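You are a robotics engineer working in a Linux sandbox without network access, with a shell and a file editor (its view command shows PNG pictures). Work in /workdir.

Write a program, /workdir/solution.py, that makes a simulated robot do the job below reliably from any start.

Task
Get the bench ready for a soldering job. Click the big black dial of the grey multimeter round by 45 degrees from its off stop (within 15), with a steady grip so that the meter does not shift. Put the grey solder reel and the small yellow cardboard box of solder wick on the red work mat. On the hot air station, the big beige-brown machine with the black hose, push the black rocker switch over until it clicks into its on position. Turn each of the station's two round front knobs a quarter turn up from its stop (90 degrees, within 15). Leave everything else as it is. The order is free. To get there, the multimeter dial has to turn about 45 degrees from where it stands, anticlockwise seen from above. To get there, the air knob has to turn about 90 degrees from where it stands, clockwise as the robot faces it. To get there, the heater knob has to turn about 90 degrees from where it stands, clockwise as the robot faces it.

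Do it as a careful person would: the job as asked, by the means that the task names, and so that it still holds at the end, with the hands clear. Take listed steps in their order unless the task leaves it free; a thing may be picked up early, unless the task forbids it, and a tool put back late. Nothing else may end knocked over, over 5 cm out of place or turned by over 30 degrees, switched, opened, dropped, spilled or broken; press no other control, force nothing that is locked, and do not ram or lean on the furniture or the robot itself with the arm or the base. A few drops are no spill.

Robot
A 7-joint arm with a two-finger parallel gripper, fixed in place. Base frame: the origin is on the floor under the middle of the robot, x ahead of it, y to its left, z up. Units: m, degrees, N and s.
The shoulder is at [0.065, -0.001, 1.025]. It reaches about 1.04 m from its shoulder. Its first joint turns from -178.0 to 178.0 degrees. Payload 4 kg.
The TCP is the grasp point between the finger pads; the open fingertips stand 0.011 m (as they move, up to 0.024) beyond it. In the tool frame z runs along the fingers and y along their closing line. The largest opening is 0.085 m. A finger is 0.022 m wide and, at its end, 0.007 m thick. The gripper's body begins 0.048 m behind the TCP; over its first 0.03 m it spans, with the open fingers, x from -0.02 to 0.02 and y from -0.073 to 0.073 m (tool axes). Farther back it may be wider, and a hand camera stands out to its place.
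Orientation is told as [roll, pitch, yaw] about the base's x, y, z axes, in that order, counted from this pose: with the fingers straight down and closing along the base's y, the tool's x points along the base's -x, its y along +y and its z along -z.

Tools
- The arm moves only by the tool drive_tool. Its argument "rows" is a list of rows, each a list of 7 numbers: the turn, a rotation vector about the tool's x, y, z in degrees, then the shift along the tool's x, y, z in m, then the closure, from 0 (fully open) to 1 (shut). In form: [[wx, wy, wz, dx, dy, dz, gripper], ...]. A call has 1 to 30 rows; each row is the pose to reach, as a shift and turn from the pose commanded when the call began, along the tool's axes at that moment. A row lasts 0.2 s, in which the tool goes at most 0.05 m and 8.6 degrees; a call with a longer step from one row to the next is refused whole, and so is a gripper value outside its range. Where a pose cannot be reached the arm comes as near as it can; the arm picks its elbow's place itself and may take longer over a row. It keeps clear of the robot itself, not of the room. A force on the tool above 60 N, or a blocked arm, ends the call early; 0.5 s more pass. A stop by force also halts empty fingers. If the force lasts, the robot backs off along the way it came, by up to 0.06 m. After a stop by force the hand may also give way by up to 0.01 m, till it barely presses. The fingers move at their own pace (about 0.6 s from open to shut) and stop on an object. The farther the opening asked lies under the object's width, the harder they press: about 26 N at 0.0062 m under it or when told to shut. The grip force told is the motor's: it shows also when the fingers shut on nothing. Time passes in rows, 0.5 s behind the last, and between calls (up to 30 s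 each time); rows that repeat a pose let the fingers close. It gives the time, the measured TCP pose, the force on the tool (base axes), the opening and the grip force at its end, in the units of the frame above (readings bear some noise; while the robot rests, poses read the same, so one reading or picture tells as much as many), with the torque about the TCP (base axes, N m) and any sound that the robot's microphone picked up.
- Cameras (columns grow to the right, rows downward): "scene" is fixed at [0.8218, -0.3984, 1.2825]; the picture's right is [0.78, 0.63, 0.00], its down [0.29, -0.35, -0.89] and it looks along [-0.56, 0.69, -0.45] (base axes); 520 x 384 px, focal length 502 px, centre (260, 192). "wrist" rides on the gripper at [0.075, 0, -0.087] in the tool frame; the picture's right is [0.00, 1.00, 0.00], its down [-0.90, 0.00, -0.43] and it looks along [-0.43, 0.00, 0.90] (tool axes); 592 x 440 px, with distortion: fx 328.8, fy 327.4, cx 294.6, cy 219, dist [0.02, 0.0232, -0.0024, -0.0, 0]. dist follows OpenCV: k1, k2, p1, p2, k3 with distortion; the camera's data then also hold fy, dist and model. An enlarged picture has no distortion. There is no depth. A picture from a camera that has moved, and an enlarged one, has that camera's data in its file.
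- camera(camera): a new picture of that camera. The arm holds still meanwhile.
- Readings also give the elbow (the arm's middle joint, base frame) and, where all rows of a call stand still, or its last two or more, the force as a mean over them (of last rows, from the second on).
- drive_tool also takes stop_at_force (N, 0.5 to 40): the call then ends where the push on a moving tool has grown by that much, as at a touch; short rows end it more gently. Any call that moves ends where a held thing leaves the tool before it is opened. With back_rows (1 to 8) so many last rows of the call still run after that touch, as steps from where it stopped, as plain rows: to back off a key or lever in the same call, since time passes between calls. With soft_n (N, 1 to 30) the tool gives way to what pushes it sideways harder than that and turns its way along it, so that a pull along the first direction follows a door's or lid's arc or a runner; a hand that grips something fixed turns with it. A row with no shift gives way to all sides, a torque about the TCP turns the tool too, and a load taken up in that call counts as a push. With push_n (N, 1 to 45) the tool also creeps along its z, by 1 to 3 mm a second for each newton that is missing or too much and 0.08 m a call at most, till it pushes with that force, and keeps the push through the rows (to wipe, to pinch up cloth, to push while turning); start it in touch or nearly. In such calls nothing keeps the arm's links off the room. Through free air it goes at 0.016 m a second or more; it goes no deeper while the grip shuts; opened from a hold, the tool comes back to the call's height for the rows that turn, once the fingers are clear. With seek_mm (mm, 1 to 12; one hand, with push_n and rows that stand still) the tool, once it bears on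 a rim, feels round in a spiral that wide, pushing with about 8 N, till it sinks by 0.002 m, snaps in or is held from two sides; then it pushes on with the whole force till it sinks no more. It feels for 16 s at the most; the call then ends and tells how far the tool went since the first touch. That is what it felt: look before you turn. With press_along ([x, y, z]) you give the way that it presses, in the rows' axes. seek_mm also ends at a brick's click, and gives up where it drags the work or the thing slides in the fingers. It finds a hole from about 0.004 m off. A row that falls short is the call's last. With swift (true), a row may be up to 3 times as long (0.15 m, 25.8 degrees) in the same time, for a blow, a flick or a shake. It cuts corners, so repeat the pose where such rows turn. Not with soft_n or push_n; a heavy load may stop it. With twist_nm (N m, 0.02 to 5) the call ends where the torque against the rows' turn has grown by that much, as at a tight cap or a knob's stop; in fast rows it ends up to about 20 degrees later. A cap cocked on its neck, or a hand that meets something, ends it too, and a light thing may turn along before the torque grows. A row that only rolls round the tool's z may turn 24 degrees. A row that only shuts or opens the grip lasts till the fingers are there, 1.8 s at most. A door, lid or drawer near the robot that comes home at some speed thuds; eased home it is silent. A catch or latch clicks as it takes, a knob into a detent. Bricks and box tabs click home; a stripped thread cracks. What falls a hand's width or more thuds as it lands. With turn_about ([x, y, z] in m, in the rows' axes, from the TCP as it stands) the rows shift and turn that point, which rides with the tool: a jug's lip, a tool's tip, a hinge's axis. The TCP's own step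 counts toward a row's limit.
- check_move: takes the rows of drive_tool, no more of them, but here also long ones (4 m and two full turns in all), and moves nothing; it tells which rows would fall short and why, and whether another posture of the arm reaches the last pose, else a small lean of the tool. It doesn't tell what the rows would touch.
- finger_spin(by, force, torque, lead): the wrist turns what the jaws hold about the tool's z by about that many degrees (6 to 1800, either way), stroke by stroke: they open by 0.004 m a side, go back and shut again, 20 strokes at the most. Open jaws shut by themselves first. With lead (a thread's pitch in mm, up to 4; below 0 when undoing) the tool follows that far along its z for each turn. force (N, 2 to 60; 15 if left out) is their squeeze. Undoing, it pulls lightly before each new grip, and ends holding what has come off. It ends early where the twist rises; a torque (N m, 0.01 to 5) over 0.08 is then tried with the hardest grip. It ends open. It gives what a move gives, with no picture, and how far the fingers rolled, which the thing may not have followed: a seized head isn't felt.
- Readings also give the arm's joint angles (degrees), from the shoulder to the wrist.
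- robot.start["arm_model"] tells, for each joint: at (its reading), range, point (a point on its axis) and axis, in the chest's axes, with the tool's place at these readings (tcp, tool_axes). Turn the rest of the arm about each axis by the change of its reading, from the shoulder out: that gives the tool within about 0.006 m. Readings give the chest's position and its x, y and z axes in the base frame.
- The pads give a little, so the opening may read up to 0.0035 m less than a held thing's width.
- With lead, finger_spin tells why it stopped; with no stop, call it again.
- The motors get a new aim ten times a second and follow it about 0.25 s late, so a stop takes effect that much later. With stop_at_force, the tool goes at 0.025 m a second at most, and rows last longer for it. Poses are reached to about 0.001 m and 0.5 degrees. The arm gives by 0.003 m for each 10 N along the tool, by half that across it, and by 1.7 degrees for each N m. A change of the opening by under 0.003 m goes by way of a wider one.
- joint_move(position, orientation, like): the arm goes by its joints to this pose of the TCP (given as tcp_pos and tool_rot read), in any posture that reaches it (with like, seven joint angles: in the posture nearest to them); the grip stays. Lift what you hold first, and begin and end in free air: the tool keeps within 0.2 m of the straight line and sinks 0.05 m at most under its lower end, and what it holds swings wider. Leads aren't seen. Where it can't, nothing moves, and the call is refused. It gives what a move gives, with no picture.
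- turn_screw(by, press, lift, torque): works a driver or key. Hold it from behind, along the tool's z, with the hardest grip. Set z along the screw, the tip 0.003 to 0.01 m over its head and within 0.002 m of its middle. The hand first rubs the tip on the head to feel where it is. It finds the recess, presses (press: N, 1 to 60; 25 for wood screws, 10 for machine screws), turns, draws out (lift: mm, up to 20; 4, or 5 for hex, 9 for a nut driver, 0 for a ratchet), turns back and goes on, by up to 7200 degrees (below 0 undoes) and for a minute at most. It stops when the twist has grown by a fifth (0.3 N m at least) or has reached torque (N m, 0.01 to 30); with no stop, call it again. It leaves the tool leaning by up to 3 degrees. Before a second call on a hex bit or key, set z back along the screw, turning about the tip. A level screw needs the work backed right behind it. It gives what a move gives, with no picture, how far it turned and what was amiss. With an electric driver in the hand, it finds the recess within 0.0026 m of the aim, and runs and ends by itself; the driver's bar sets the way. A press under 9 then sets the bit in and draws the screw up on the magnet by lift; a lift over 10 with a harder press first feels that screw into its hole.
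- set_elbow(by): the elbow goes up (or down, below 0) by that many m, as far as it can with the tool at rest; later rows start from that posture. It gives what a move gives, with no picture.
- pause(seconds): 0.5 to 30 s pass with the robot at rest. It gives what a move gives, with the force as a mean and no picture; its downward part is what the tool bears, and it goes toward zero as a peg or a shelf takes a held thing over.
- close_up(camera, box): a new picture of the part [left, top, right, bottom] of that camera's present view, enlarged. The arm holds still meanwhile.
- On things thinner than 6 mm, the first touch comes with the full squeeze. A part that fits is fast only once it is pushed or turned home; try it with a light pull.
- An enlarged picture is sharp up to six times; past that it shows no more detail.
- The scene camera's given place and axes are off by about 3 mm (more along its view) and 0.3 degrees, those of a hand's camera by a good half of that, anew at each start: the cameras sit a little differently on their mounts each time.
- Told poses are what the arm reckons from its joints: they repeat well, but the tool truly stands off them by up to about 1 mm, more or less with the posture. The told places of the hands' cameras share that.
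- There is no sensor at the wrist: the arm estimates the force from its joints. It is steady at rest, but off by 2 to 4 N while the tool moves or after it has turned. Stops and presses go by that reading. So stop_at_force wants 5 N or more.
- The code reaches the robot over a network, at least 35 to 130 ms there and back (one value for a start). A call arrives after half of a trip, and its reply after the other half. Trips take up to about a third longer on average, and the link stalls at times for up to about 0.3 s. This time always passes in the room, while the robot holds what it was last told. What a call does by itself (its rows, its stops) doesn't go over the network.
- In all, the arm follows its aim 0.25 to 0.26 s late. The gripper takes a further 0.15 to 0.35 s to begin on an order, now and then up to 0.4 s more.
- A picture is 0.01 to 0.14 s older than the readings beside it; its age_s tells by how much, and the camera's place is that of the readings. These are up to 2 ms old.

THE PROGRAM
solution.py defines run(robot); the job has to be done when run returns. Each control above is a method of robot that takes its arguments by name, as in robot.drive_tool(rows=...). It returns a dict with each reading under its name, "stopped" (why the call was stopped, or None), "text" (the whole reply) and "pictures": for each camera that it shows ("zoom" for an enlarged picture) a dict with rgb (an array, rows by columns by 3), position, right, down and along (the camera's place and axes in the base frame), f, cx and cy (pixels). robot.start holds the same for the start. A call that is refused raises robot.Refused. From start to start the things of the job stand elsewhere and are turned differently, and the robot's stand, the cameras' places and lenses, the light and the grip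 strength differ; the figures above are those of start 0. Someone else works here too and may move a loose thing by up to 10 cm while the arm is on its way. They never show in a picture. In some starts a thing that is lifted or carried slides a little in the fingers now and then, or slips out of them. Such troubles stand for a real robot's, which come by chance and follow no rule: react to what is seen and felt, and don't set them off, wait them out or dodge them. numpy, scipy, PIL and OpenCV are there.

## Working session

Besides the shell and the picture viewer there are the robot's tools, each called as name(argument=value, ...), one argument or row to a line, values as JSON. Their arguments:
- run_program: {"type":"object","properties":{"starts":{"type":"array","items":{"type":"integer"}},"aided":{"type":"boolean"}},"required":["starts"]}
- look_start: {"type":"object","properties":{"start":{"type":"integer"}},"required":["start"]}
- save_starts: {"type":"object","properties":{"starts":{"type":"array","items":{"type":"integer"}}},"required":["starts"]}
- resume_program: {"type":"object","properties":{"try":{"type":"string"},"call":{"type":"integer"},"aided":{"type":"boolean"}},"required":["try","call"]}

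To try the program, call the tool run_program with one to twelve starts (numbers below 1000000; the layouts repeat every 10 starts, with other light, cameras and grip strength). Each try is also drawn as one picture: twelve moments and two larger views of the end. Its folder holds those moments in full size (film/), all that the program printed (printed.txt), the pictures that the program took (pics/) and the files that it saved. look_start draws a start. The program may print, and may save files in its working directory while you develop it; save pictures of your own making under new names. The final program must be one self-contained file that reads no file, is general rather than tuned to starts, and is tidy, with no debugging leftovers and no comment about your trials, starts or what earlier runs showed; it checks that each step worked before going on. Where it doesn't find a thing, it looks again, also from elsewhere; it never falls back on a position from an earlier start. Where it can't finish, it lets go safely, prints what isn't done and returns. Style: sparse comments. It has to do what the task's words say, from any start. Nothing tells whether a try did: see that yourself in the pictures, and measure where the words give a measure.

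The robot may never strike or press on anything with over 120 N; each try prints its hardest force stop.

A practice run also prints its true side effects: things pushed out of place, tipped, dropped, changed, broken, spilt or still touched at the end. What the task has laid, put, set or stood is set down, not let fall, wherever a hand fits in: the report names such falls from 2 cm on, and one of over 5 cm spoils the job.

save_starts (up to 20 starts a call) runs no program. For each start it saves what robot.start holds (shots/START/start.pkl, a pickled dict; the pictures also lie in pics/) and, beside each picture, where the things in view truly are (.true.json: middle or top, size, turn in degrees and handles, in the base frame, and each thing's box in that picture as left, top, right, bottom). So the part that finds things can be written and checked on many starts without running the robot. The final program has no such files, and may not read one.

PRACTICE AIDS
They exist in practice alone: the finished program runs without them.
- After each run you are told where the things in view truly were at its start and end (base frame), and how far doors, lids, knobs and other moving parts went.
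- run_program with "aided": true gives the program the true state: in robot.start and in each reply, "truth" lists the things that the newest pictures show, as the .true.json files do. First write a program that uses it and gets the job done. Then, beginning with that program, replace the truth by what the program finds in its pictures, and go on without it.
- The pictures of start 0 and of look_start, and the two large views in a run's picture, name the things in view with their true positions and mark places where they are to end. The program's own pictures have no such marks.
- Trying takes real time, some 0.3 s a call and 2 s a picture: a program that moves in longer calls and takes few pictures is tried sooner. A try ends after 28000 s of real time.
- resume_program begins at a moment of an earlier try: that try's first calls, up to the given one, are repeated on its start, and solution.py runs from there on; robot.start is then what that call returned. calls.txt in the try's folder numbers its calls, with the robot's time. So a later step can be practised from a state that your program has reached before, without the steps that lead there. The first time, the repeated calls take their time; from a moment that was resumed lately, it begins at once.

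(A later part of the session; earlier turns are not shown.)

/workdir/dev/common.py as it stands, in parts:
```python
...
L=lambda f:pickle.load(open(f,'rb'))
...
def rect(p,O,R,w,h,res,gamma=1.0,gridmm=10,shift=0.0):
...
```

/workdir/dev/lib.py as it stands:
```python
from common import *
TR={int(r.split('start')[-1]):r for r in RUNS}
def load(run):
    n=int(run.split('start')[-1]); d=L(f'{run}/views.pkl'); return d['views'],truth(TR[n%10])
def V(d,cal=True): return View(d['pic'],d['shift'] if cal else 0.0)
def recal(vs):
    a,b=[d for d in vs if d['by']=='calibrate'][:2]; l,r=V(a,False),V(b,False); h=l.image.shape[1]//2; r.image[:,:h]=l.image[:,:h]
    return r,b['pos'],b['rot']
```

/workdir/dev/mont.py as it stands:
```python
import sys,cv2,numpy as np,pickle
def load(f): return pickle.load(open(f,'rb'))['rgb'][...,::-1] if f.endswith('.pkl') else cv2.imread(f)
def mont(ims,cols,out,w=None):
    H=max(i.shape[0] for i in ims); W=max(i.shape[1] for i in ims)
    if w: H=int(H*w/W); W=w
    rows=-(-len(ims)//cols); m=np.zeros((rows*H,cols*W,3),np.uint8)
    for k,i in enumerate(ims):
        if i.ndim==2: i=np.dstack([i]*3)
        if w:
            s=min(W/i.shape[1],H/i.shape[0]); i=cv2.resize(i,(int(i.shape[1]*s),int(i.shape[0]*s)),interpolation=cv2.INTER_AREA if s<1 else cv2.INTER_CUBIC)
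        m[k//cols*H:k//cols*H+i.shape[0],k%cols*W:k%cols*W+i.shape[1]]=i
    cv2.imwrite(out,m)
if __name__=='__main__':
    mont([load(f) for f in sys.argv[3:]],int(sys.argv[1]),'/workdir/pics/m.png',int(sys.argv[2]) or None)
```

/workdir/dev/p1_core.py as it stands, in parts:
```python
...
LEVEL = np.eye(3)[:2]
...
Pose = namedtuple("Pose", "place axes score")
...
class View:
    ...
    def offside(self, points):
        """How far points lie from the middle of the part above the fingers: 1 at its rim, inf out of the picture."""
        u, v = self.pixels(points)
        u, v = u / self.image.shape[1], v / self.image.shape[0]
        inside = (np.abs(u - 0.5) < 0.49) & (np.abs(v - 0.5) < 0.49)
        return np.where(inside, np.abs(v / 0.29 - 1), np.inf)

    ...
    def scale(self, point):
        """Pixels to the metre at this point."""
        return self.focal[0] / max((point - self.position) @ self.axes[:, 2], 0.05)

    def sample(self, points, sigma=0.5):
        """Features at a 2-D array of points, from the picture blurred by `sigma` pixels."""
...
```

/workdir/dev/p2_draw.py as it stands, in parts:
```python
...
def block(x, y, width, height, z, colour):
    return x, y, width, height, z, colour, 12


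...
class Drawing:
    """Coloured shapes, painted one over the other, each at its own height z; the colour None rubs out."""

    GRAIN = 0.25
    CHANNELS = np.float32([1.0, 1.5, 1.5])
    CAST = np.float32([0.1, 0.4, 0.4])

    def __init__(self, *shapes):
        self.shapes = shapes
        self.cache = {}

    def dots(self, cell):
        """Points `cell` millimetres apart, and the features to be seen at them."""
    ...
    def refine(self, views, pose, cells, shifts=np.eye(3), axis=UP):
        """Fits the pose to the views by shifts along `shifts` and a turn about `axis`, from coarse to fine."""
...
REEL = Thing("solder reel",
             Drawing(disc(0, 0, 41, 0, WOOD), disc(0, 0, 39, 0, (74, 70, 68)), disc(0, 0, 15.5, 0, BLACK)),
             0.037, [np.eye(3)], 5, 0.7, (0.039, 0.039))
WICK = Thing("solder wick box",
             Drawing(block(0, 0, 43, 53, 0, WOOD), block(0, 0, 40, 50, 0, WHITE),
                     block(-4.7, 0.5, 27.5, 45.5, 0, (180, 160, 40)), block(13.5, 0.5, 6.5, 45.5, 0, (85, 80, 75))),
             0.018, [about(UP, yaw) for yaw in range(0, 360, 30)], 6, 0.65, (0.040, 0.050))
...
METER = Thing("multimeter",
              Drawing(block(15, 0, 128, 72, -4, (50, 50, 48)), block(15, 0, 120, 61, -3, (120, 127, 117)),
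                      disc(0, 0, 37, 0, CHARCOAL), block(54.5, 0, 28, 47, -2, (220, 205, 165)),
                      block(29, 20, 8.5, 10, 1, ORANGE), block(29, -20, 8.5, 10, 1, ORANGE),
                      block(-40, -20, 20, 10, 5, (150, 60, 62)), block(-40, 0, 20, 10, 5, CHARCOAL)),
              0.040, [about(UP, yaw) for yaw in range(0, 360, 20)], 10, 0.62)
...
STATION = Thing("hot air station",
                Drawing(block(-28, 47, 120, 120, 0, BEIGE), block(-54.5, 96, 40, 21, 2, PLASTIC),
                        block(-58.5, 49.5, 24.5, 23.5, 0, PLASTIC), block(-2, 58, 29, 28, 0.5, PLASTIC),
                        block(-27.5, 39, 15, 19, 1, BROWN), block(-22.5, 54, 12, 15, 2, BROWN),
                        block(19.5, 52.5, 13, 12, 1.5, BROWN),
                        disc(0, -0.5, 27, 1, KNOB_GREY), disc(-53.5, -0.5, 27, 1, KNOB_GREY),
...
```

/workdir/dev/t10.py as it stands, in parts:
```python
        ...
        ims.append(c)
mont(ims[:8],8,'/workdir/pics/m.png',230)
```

```bash
cd /workdir/dev; cat > an.py <<'E'
from lib import *
TH={t.name:t for t in (REEL,WICK,METER,STATION)}
C=[c for f in sorted(glob.glob('/workdir/runs/0*/cands.pkl')) for c in L(f)]
_vs={}
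def view(c):
    if c['run'] not in _vs: _vs.clear(); _vs[c['run']]=(load(c['run'])[0],{})
    vs,cache=_vs[c['run']]
    if c['i'] not in cache: cache[c['i']]=V(vs[c['i']])
    return cache[c['i']],vs[c['i']]
def ncc(D,v,p,cell):
    pts,col=D.dots(cell); seen=v.sample((p.place+pts@p.axes.T)[None],cell/2000*v.scale(p.place))[0]
    a,b=seen-seen.mean(0),col-col.mean(0)
    r=lambda s:(a[:,s]*b[:,s]).sum()/np.sqrt((a[:,s]**2).sum()*(b[:,s]**2).sum()+1e-9)
    g=lambda s:(a[:,s]*b[:,s]).sum()/(b[:,s]**2).sum()
    return r(slice(0,1)),r(slice(1,3)),g(slice(0,1)),g(slice(1,3))
E
cat > t.py <<'E'
from an import *
rows={}
for c in C:
    p=Pose(*c['pose']); th=TH[c['thing']]
    if p.score<0.4: continue
    v,d=view(c); c['n']=ncc(th.drawing,v,p,th.cell/3); c['off']=v.offside(p.place)
for name in TH:
  for by in ('overlook','survey'):
    cs=[c for c in C if c['thing']==name and 'n' in c and c['by']==by]
    pos=[c for c in cs if c['dist']<0.006 and (by=='survey' or c['of']==name)]; neg=[c for c in cs if c['dist']>0.035]
    f=lambda c:f"{c['run'][-12:]} v{c['i']} {np.round(c['pose'][0][:2],2)} s{c['pose'][2]:.2f} rL,rC,gL,gC {np.round(np.array(c['n'],float),2)} off {c['off']:.1f}"
    print('==',name,by,len(pos),len(neg))
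    for c in sorted(pos,key=lambda c:c['pose'][2])[:3]: print(' +',f(c))
    for c in sorted(neg,key=lambda c:-c['pose'][2])[:4]: print(' -',f(c))
pickle.dump(C,open('C.pkl','wb'))
E
python3 t.py
```

```text
== solder reel overlook 68 411
 + 011_start107 v42 [0.44 0.18] s0.80 rL,rC,gL,gC [0.96 0.3  1.59 0.47] off 0.7
 + 011_start107 v14 [0.44 0.18] s0.82 rL,rC,gL,gC [0.96 0.31 1.55 0.48] off 0.6
 + 011_start108 v21 [0.33 0.26] s0.82 rL,rC,gL,gC [0.97 0.32 1.46 0.53] off 0.6
 - s/010_start3 v24 [0.45 0.64] s0.60 rL,rC,gL,gC [ 0.82 -0.01  0.5  -0.  ] off 1.5
 - 011_start105 v26 [0.45 0.72] s0.59 rL,rC,gL,gC [ 0.81 -0.03  0.45 -0.01] off 1.6
 - s/010_start4 v24 [0.44 0.64] s0.59 rL,rC,gL,gC [ 0.81 -0.02  0.52 -0.01] off 1.6
 - s/008_start3 v29 [0.45 0.66] s0.59 rL,rC,gL,gC [ 0.79 -0.05  0.48 -0.02] off 1.6
== solder reel survey 30 344
 + s/008_start1 v0 [0.34 0.45] s0.76 rL,rC,gL,gC [0.88 0.12 0.97 0.11] off 1.3
 + s/010_start1 v0 [0.34 0.45] s0.76 rL,rC,gL,gC [0.88 0.12 0.97 0.11] off 1.3
 + s/007_start1 v0 [0.34 0.45] s0.77 rL,rC,gL,gC [0.89 0.12 0.99 0.1 ] off 1.3
 - 011_start105 v2 [0.74 0.09] s0.74 rL,rC,gL,gC [0.78 0.28 0.79 0.3 ] off 2.0
 - 011_start100 v2 [0.71 0.12] s0.74 rL,rC,gL,gC [0.79 0.29 0.76 0.26] off 1.9
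 - s/008_start2 v2 [0.74 0.09] s0.74 rL,rC,gL,gC [0.78 0.22 0.85 0.23] off 2.0
 - s/010_start2 v2 [0.74 0.09] s0.73 rL,rC,gL,gC [0.77 0.21 0.89 0.22] off 2.0
== solder wick box overlook 129 107
 + 011_start107 v33 [0.4  0.26] s0.63 rL,rC,gL,gC [0.26 0.94 0.22 0.52] off 0.7
 + 011_start107 v18 [0.4  0.26] s0.74 rL,rC,gL,gC [0.28 0.96 0.26 0.61] off 0.6
 + 011_start108 v14 [0.37 0.19] s0.84 rL,rC,gL,gC [0.23 0.96 0.23 0.72] off 0.7
 - 011_start107 v45 [0.81 0.33] s0.70 rL,rC,gL,gC [0.01 0.8  0.01 0.88] off 0.7
 - 011_start107 v45 [0.81 0.33] s0.70 rL,rC,gL,gC [0.01 0.8  0.01 0.88] off 0.7
 - 011_start107 v43 [0.81 0.33] s0.70 rL,rC,gL,gC [0.01 0.8  0.02 0.88] off 0.7
 - 011_start107 v46 [0.81 0.33] s0.70 rL,rC,gL,gC [0.01 0.8  0.01 0.88] off 0.7
== solder wick box survey 31 133
 + 011_start107 v34 [0.4  0.26] s0.44 rL,rC,gL,gC [0.35 0.9  0.23 0.34] off 1.7
 + s/007_start0 v0 [0.3  0.42] s0.55 rL,rC,gL,gC [0.11 0.83 0.1  0.45] off 1.1
 + s/010_start4 v0 [0.32 0.27] s0.61 rL,rC,gL,gC [-0.1   0.94 -0.27  0.61] off 1.3
 - 011_start100 v4 [0.78 0.36] s0.75 rL,rC,gL,gC [-0.01  0.83 -0.01  0.91] off inf
 - 011_start109 v4 [0.81 0.26] s0.73 rL,rC,gL,gC [0.   0.84 0.01 0.85] off 0.3
 - 011_start109 v4 [0.81 0.26] s0.73 rL,rC,gL,gC [0.   0.84 0.01 0.85] off 0.3
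 - s/008_start2 v4 [0.81 0.33] s0.72 rL,rC,gL,gC [0.02 0.83 0.05 0.89] off 0.7
== multimeter overlook 17 368
 + 011_start109 v19 [ 0.61 -0.06] s0.78 rL,rC,gL,gC [0.89 0.73 0.78 0.44] off 0.8
 + s/007_start1 v17 [0.68 0.01] s0.79 rL,rC,gL,gC [0.89 0.79 0.79 0.48] off 0.7
 + 011_start108 v22 [0.54 0.01] s0.79 rL,rC,gL,gC [0.9  0.55 0.85 0.36] off 0.8
 - 011_start107 v19 [0.61 0.01] s0.69 rL,rC,gL,gC [0.85 0.61 0.69 0.33] off 0.7
 - 011_start107 v14 [0.61 0.01] s0.55 rL,rC,gL,gC [0.58 0.51 0.69 0.38] off 2.3
 - 011_start109 v26 [0.43 0.71] s0.55 rL,rC,gL,gC [0.64 0.19 0.72 0.06] off 1.8
 - s/008_start1 v22 [0.51 0.8 ] s0.55 rL,rC,gL,gC [0.64 0.19 0.67 0.06] off 1.9
== multimeter survey 0 0
== hot air station overlook 29 29
 + 011_start107 v24 [0.48 0.55] s0.75 rL,rC,gL,gC [0.87 0.83 1.08 0.78] off 0.8
 + 011_start109 v26 [0.48 0.48] s0.75 rL,rC,gL,gC [0.87 0.85 1.08 0.78] off 0.7
 + s/010_start2 v34 [0.48 0.55] s0.77 rL,rC,gL,gC [0.87 0.79 1.1  0.69] off 0.8
 - s/008_start2 v12 [0.27 0.25] s0.51 rL,rC,gL,gC [0.67 0.01 0.69 0.01] off 0.0
 - s/008_start2 v12 [0.27 0.25] s0.51 rL,rC,gL,gC [0.67 0.02 0.69 0.01] off 0.0
 - 011_start100 v15 [0.21 0.31] s0.50 rL,rC,gL,gC [0.65 0.03 0.65 0.02] off 0.2
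 - s/010_start2 v11 [0.26 0.26] s0.49 rL,rC,gL,gC [0.65 0.02 0.69 0.01] off 0.0
== hot air station survey 0 0
```

```bash
cd /workdir/dev; cat > t.py <<'E'
from an import *
C=L('C.pkl')
pos=[c for c in C if c['thing']==WICK.name and c['by']=='overlook' and c['dist']<0.006 and c['of']==WICK.name]
pos.sort(key=lambda c:c['pose'][2]); sel=pos[:4]+pos[4::len(pos)//8][:8]
ims=[]
for c in sel:
    v,d=view(c); p=Pose(*c['pose']); im=rect(d['pic'],p.place,p.axes,0.07,0.07,0.0002,shift=d['shift'])
    cv2.putText(im,f"{p.score:.2f} {c['n'][0]:.2f} {c['run'][-12:]}",(3,15),0,0.5,(255,0,0),2); ims.append(im)
mont(ims,4,'/workdir/pics/m.png')
E
python3 t.py
```

```text
(no output)
```

View /workdir/pics/m.png

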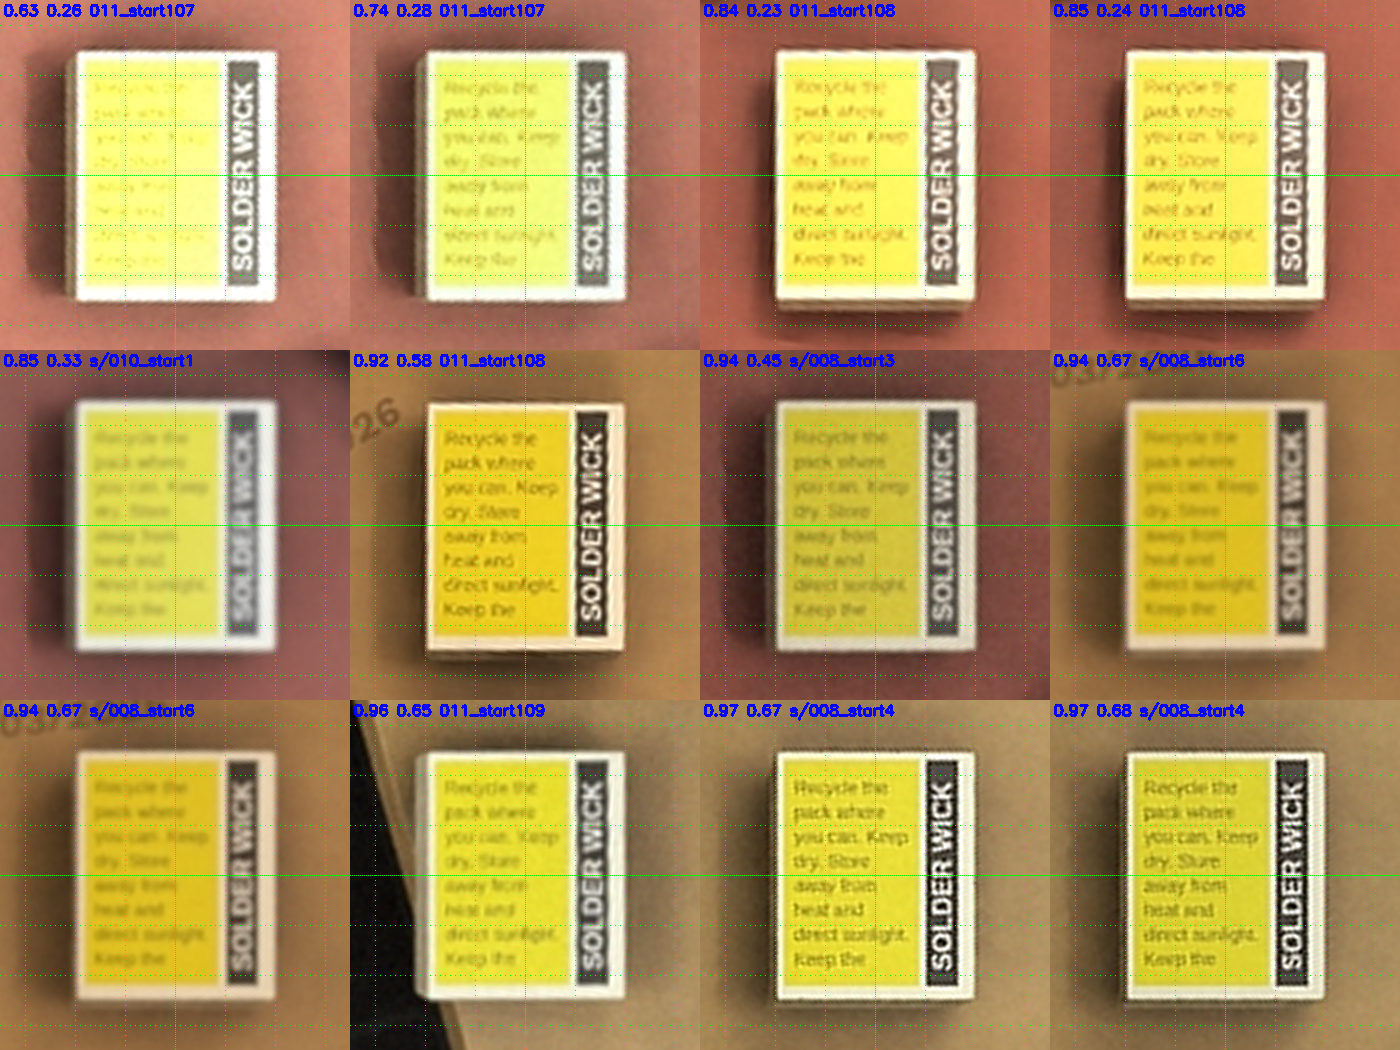

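```bash
cd /workdir/dev; cat > t.py <<'E'
from an import *
C=L('C.pkl')
pos=[c for c in C if c['thing']==WICK.name and c['by']=='overlook' and c['dist']<0.006 and c['of']==WICK.name]
regs={'ring':[(22,y) for y in range(-20,21,4)]+[(-22,y) for y in range(-20,21,4)]+[(x,27) for x in range(-16,17,4)]+[(x,-27) for x in range(-16,17,4)],
'white':[(18.4,y) for y in range(-20,21,4)]+[(x,-23.6) for x in range(-16,17,4)],'yellow':[(x,y) for x in range(-16,7,2) for y in range(-20,21,2)],'strip':[(x,y) for x in (11.5,12.5,13.5,14.5,15.5) for y in range(-20,21,1)]}
F={k:[] for k in regs}
for c in pos:
    v,d=view(c); p=Pose(*c['pose'])
    for k,r in regs.items():
        P=p.place+np.c_[np.array(r)/1000,np.zeros(len(r))]@p.axes.T; F[k].append(v.sample(P[None],1)[0].mean(0))
def rgb(f):
    l,a,b=f; g=l-(a-b)/3; return np.round(np.exp([g+a,g,g-b])-12)
for k in F: f=np.array(F[k]); print(k,rgb(f.mean(0)),np.round(np.percentile(f-np.array(F['white']),[5,50,95],axis=0).T,2).tolist())
E
python3 t.py
```

```text
ring [109.  82.  56.] [[-1.03, -0.85, -0.78], [0.14, 0.17, 0.36], [0.04, 0.21, 0.22]]
white [226. 214. 185.] [[0.0, 0.0, 0.0], [0.0, 0.0, 0.0], [0.0, 0.0, 0.0]]
yellow [214. 197.  47.] [[-0.52, -0.46, -0.33], [0.01, 0.03, 0.04], [0.85, 1.13, 1.33]]
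strip [122. 114.  99.] [[-0.76, -0.54, -0.41], [0.0, 0.01, 0.03], [-0.04, -0.02, 0.01]]
```

```bash
cd /workdir/dev; cat > t.py <<'E'
from an import *
C=L('C.pkl')
W2=Drawing(block(0,0,46,56,0,(112,80,58)),block(0,0,40,50,0,(230,220,195)),block(-4.7,0.5,27.5,45.5,0,(220,205,65)),block(13.5,0.5,6.5,45.5,0,(122,115,102)))
cs=[c for c in C if c['thing']==WICK.name and 'n' in c]
for c in cs:
    v,d=view(c); p=W2.refine([v],Pose(*c['pose']),[3,2],LEVEL); c['s2']=p.score; c['n2']=ncc(W2,v,p,2)
for by in('overlook','survey'):
    pos=[c for c in cs if c['by']==by and c['dist']<0.012]; neg=[c for c in cs if c['by']==by and c['dist']>0.035]
    f=lambda c:f"{c['run'][-12:]} v{c['i']} {np.round(c['pose'][0][:2],2)} s{c['pose'][2]:.2f} -> {c['s2']:.2f} {np.round(np.array(c['n2'],float),2)} off {c['off']:.1f}"
    print(by)
    for c in sorted(pos,key=lambda c:c['s2'])[:6]: print(' +',f(c))
    seen=set()
    for c in sorted(neg,key=lambda c:-c['s2']):
        k=(c['run'],*np.round(c['pose'][0][:2],1))
        if k not in seen and len(seen)<6: print(' -',f(c)); seen.add(k)
E
python3 t.py
```

```text
overlook
 + 011_start108 v18 [0.37 0.2 ] s0.46 -> 0.53 [0.3  0.64 0.44 0.46] off 1.2
 + s/010_start1 v33 [0.51 0.18] s0.56 -> 0.75 [0.92 0.94 1.05 0.59] off 1.0
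 + s/010_start1 v18 [0.51 0.18] s0.57 -> 0.76 [0.91 0.95 1.03 0.6 ] off 0.9
 + 011_start108 v21 [0.37 0.19] s0.58 -> 0.76 [0.89 0.89 1.11 0.58] off 0.8
 + s/010_start1 v14 [0.5  0.19] s0.70 -> 0.77 [0.35 0.9  0.58 0.89] off 0.5
 + s/010_start3 v11 [0.18 0.34] s0.85 -> 0.77 [0.71 0.97 0.73 1.73] off 0.0
 - 011_start107 v45 [0.81 0.32] s0.70 -> 0.68 [0.15 0.79 0.17 0.98] off 0.8
 - s/010_start2 v17 [0.66 0.11] s0.58 -> 0.58 [0.18 0.71 0.27 0.82] off inf
 - 011_start108 v14 [0.33 0.37] s0.46 -> 0.47 [0.08 0.65 0.04 0.49] off 0.3
 - 011_start105 v14 [0.67 0.13] s0.57 -> 0.46 [-0.2   0.69 -0.42  0.88] off inf
 - 011_start107 v14 [0.67 0.13] s0.59 -> 0.46 [-0.21  0.67 -0.47  1.  ] off inf
 - s/010_start2 v17 [0.39 0.38] s0.45 -> 0.46 [0.08 0.63 0.03 0.47] off 0.1
survey
 + 011_start107 v34 [0.4  0.26] s0.44 -> 0.60 [0.9  0.87 0.67 0.42] off 1.7
 + s/008_start6 v2 [0.22 0.4 ] s0.77 -> 0.64 [0.39 0.82 0.29 1.32] off inf
 + s/010_start6 v2 [0.22 0.4 ] s0.78 -> 0.64 [0.4  0.82 0.3  1.32] off inf
 + s/008_start3 v2 [0.18 0.34] s0.78 -> 0.65 [0.45 0.81 0.38 1.33] off 1.0
 + s/010_start3 v2 [0.18 0.34] s0.78 -> 0.65 [0.46 0.81 0.39 1.34] off 0.9
 + 011_start108 v2 [0.2  0.37] s0.78 -> 0.66 [0.63 0.84 0.65 1.41] off 0.9
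 - 011_start109 v4 [0.81 0.26] s0.73 -> 0.67 [-0.01  0.81 -0.02  0.95] off 0.3
 - s/008_start1 v4 [0.88 0.32] s0.71 -> 0.67 [0.01 0.8  0.01 0.9 ] off 0.5
 - s/007_start1 v4 [0.88 0.32] s0.71 -> 0.67 [0.  0.8 0.  0.9] off 0.5
 - 011_start107 v4 [0.81 0.33] s0.72 -> 0.67 [-0.02  0.8  -0.03  0.99] off 0.7
 - s/010_start1 v4 [0.88 0.32] s0.70 -> 0.66 [0.01 0.79 0.02 0.89] off 0.5
 - s/008_start2 v4 [0.81 0.33] s0.72 -> 0.66 [-0.03  0.8  -0.05  1.  ] off 0.7
```

```bash
cd /workdir/dev; grep -h '^dial' ../runs/01*/log.txt | awk '{print $(NF-1)}' | sort | head -5 | xargs; grep -h '^panel' ../runs/01*/log.txt | awk '{print $NF}' | sort -u | head -5 | xargs;  grep -h '^still' ../runs/01*/log.txt | awk '{print $3,$NF}' | sort -k2 | head -8 | xargs; grep -h '^turn' ../runs/011*/log.txt | sed 's/np.float32//' | xargs
cat > t.py <<'E'
from an import *
C=L('C.pkl')
def rgb(f):
    l,a,b=f; g=l-(a-b)/3; return tuple(int(x) for x in np.round(np.exp([g+a,g,g-b])-12))
for th in (METER,REEL,STATION):
    pos=[c for c in C if c['thing']==th.name and c['by']=='overlook' and c['of']==th.name and c['pose'][2]>0.65 and (c['dist']<0.006 or th is METER)]
    sh=th.drawing.shapes; x0,y0,w,h=sh[0][:4]
    x,y=np.meshgrid(x0+np.arange(-w/2,w/2,0.5),y0+np.arange(-h/2,h/2,0.5)); lab=np.full(x.shape,-1); z=np.zeros(x.shape)
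    for k,(cx,cy,w,h,l,col,pw) in enumerate(sh):
        ins=np.abs(2*(x-cx)/w)**pw+np.abs(2*(y-cy)/h)**pw<=1; lab[ins]=k; z[ins]=l
    S=np.array([view(c)[0].sample(c['pose'][0]+np.stack([x,y,z],-1)/1000@c['pose'][1].T) for c in pos]).mean(0)
    print(th.name,len(pos))
    for k,s in enumerate(sh):
        m=cv2.erode(np.uint8(lab==k),np.ones((3,3)))>0
        if m.any() and s[5]: print('  ',s[:5],s[5],rgb(S[m].mean(0)))
    l,a,b=np.moveaxis(S,-1,0); g=l-(a-b)/3; im=np.clip(np.exp(np.stack([g-b,g,g+a],-1))-12,0,255).astype(np.uint8)[::-1]
    cv2.imwrite(f'/tmp/{th.name[:3]}.png',cv2.resize(im,None,fx=2.5,fy=2.5))
E
python3 t.py; python3 mont.py 3 0 /tmp/mul.png /tmp/sol.png /tmp/hot.png
```

```text
0.70 0.72 0.73 0.74 0.74
0.71 0.74 0.75 0.76 0.79
wick 0.54 wick 0.56 wick 0.60 wick 0.64 wick 0.64 wick 0.74 wick 0.75 wick 0.75
turn (1, (0.7783882)) turn (46, (0.749618)) turn (121, (0.9200578)) turn (29, (0.93001986)) turn (119, (0.84054047)) turn (26, (0.8618709)) turn (1, (0.8043122)) turn (46, (0.76676375)) turn (121, (0.8146773)) turn (30, (0.85256577)) turn (121, (0.7932354)) turn (30, (0.8295324)) turn (2, (0.6543586)) turn (46, (0.67424387)) turn (120, (0.90860605)) turn (27, (0.912889)) turn (121, (0.85201055)) turn (27, (0.86658365)) turn (1, (0.7025891)) turn (45, (0.7019367)) turn (119, (0.90783036)) turn (31, (0.9243077)) turn (119, (0.89613366)) turn (29, (0.92197704)) turn (1, (0.77497256)) turn (30, (0.7341145)) turn (45, (0.78322756)) turn (119, (0.9016036)) turn (28, (0.9122739)) turn (122, (0.8384393)) turn (28, (0.86002797))
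multimeter 18
   (15, 0, 128, 72, -4) (50, 50, 48) (86, 88, 82)
   (15, 0, 120, 61, -3) (120, 127, 117) (150, 156, 146)
   (0, 0, 37, 37, 0) (62, 60, 58) (100, 102, 98)
   (54.5, 0, 28, 47, -2) (220, 205, 165) (248, 247, 238)
   (29, 20, 8.5, 10, 1) (230, 115, 55) (233, 158, 109)
   (29, -20, 8.5, 10, 1) (230, 115, 55) (235, 161, 113)
   (-40, -20, 20, 10, 5) (150, 60, 62) (147, 95, 93)
   (-40, 0, 20, 10, 5) (62, 60, 58) (86, 86, 81)
solder reel 68
   (0, 0, 41, 41, 0) (150, 115, 72) (125, 94, 75)
   (0, 0, 39, 39, 0) (74, 70, 68) (94, 90, 84)
   (0, 0, 15.5, 15.5, 0) (14, 13, 12) (10, 6, 3)
hot air station 29
   (-28, 47, 120, 120, 0) (85, 67, 49) (104, 89, 69)
   (-54.5, 96, 40, 21, 2) (30, 21, 18) (40, 32, 29)
   (-58.5, 49.5, 24.5, 23.5, 0) (30, 21, 18) (41, 32, 25)
   (-2, 58, 29, 28, 0.5) (30, 21, 18) (35, 25, 21)
   (-27.5, 39, 15, 19, 1) (52, 38, 28) (58, 39, 33)
   (-22.5, 54, 12, 15, 2) (52, 38, 28) (61, 40, 34)
   (19.5, 52.5, 13, 12, 1.5) (52, 38, 28) (63, 48, 37)
   (0, -0.5, 27, 27, 1) (42, 36, 30) (51, 46, 37)
   (-53.5, -0.5, 27, 27, 1) (42, 36, 30) (49, 44, 35)
   (0, 0.5, 19, 19, 19) (42, 36, 30) (63, 50, 42)
   (-53.5, 0.5, 19, 19, 19) (42, 36, 30) (56, 44, 38)
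   (0, 0, 16, 16, 19) (105, 30, 22) (78, 29, 25)
   (-53.5, 0, 16, 16, 19) (70, 36, 30) (61, 35, 31)
```

View /workdir/pics/m.png

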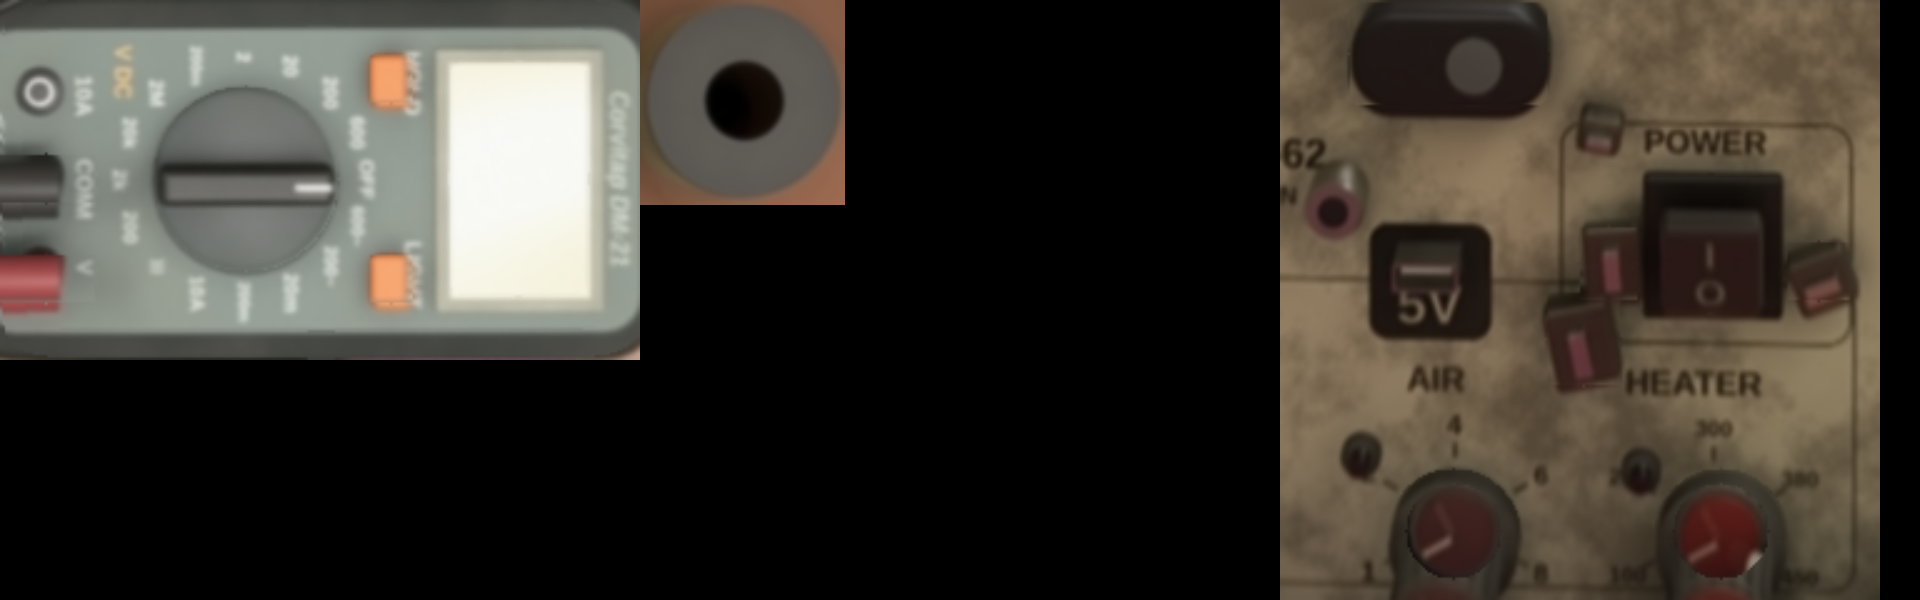

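```bash
cd /workdir/runs; for r in 010_* 011_*; do echo $r $(grep '^dial' $r/log.txt | sed 's/dial//; s/ s 0\...//'| tr '\n' '|'); done; grep -A22 -m1 '^dial' 011_start109/log.txt | cut -c1-190
```

```text
010_start1 [0.6819 0.0111 0.8016] yaw 38.8 0| [0.6817 0.0118 0.8006] yaw 41.0 47.0|
010_start2 [0.6104 0.0104 0.8015] yaw 38.9 0| [0.6102 0.0114 0.7996] yaw 41.8 45.0|
010_start3 [ 0.613 -0.0606 0.8004] yaw 39.3 0| [ 0.6137 -0.0614 0.8022] yaw 42.8 46.0|
010_start4 [ 0.6102 -0.0598 0.8009] yaw 39.1 0| [ 0.6089 -0.058 0.8004] yaw 39.3 46.0|
010_start6 [0.5764 0.0465 0.8007] yaw 39.0 0| [0.576 0.0462 0.8016] yaw 40.0 46.0|
011_start100 [0.5756 0.0462 0.8006] yaw 38.9 0| [0.5748 0.0458 0.8032] yaw 43.4 46|
011_start105 [0.6115 0.0114 0.8006] yaw 39.1 0| [0.6105 0.0111 0.8017] yaw 42.1 46|
011_start107 [0.6103 0.012 0.8008] yaw 39.0 0| [0.6087 0.0123 0.8015] yaw 39.4 46|
011_start108 [0.5418 0.0122 0.8004] yaw 39.3 0| [0.5417 0.0108 0.8022] yaw 41.2 45|
011_start109 [ 0.6125 -0.0602 0.7999] yaw 38.7 0| [ 0.6128 -0.0613 0.8017] yaw 52.5 30| [ 0.6147 -0.0615 0.7983] yaw 52.3 45|
dial [ 0.6125 -0.0602  0.7999] yaw 38.7 s 0.78 0
    144.8 [0.6124, -0.0598, 0.8561] [-0.1, -0.4, 38.7] J [2.9, 43.5, 16.8, 79.4, -13.7, 58.7, -124.7] F [-0.8, 1.0, 0.4] w 0.0852  
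    146.2 [0.6126, -0.0595, 0.8561] [-0.1, -0.4, 38.7] J [3.0, 43.5, 16.9, 79.4, -13.8, 58.7, -124.7] F [-1.3, 0.8, -0.4] w 0.0201  
    148.3 [0.6124, -0.0603, 0.825] [-0.1, -0.4, 38.7] J [2.7, 46.0, 16.4, 81.1, -14.7, 54.8, -123.9] F [1.1, -0.2, 1.3] w 0.0201  
    149.5 [0.6122, -0.0601, 0.8248] [0.0, -0.4, 38.7] J [2.6, 46.0, 16.4, 81.0, -14.7, 54.9, -123.8] F [0.0, 1.2, 1.1] w 0.008  
    152.6 [0.6128, -0.0607, 0.8247] [0.2, -0.3, 83.7] J [-3.5, 45.8, 5.4, 80.0, -5.1, 54.6, -86.0] F [0.4, 2.1, 1.5] w 0.008  ['heard: click']
    153.7 [0.6133, -0.0609, 0.8259] [0.2, -0.3, 83.6] J [-3.5, 45.7, 5.5, 79.9, -5.1, 54.7, -86.1] F [0.3, 0.4, -0.1] w 0.0196  
    155.3 [0.6124, -0.0613, 0.8656] [0.2, -0.2, 83.7] J [-3.3, 42.6, 6.0, 77.9, -4.9, 59.9, -86.1] F [0.3, 0.5, 0.9] w 0.0196  
    156.8 [0.6126, -0.0611, 0.8654] [0.1, -0.3, 83.6] J [-3.3, 42.7, 6.0, 77.9, -5.0, 59.9, -86.2] F [-1.0, 1.1, 1.6] w 0.0848  
    158.8 [0.5869, -0.0291, 0.9099] [-0.1, -0.1, 39.3] J [6.7, 36.5, 17.0, 81.9, -11.3, 63.1, -128.5] F [0.5, -0.2, 0.5] w 0.0848  
view 22 read_dial
    160.1 [0.6382, -0.0913, 0.9099] [0.2, 0.0, 39.4] J [-0.8, 44.2, 17.1, 67.0, -12.7, 70.8, -123.1] F [0.7, -0.7, 1.6] w 0.0848  
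view 23 read_dial
turn (30, np.float32(0.7341145))
dial [ 0.6128 -0.0613  0.8017] yaw 52.5 s 0.77 30
    167.9 [0.6125, -0.0614, 0.8566] [0.0, 0.2, 82.5] J [-2.7, 43.2, 6.7, 78.6, -5.2, 58.5, -87.2] F [0.1, 1.1, 0.7] w 0.0848  
    169.4 [0.6123, -0.0614, 0.8563] [0.0, 0.1, 82.5] J [-2.7, 43.2, 6.7, 78.6, -5.2, 58.5, -87.2] F [0.9, 0.6, 1.1] w 0.0196  
    171.5 [0.6129, -0.0612, 0.8278] [0.1, 0.2, 82.5] J [-3.5, 45.5, 5.1, 80.0, -4.3, 54.8, -87.9] F [0.0, 1.1, 1.1] w 0.0196  
    172.7 [0.6128, -0.0611, 0.8279] [0.1, 0.2, 82.5] J [-3.5, 45.5, 5.1, 80.0, -4.3, 54.8, -87.9] F [-0.3, 0.8, 1.6] w 0.008  
    174.2 [0.6135, -0.0613, 0.8277] [0.2, 0.2, 97.6] J [-5.5, 45.7, 1.5, 79.6, -1.0, 54.9, -75.2] F [-1.1, 1.3, 1.4] w 0.008  ['heard: click']
    175.4 [0.6136, -0.0613, 0.8278] [0.2, 0.2, 97.6] J [-5.5, 45.7, 1.5, 79.6, -1.0, 54.9, -75.2] F [-0.3, 1.6, 1.6] w 0.0196  
    176.9 [0.613, -0.0612, 0.8683] [0.2, 0.2, 97.6] J [-5.3, 42.5, 1.8, 77.4, -1.1, 60.2, -75.2] F [-0.5, -0.4, 0.7] w 0.0196  
    178.7 [0.6133, -0.061, 0.8677] [0.2, 0.2, 97.6] J [-5.3, 42.6, 1.8, 77.4, -1.1, 60.1, -75.2] F [-0.8, 1.0, 0.4] w 0.0852  
```

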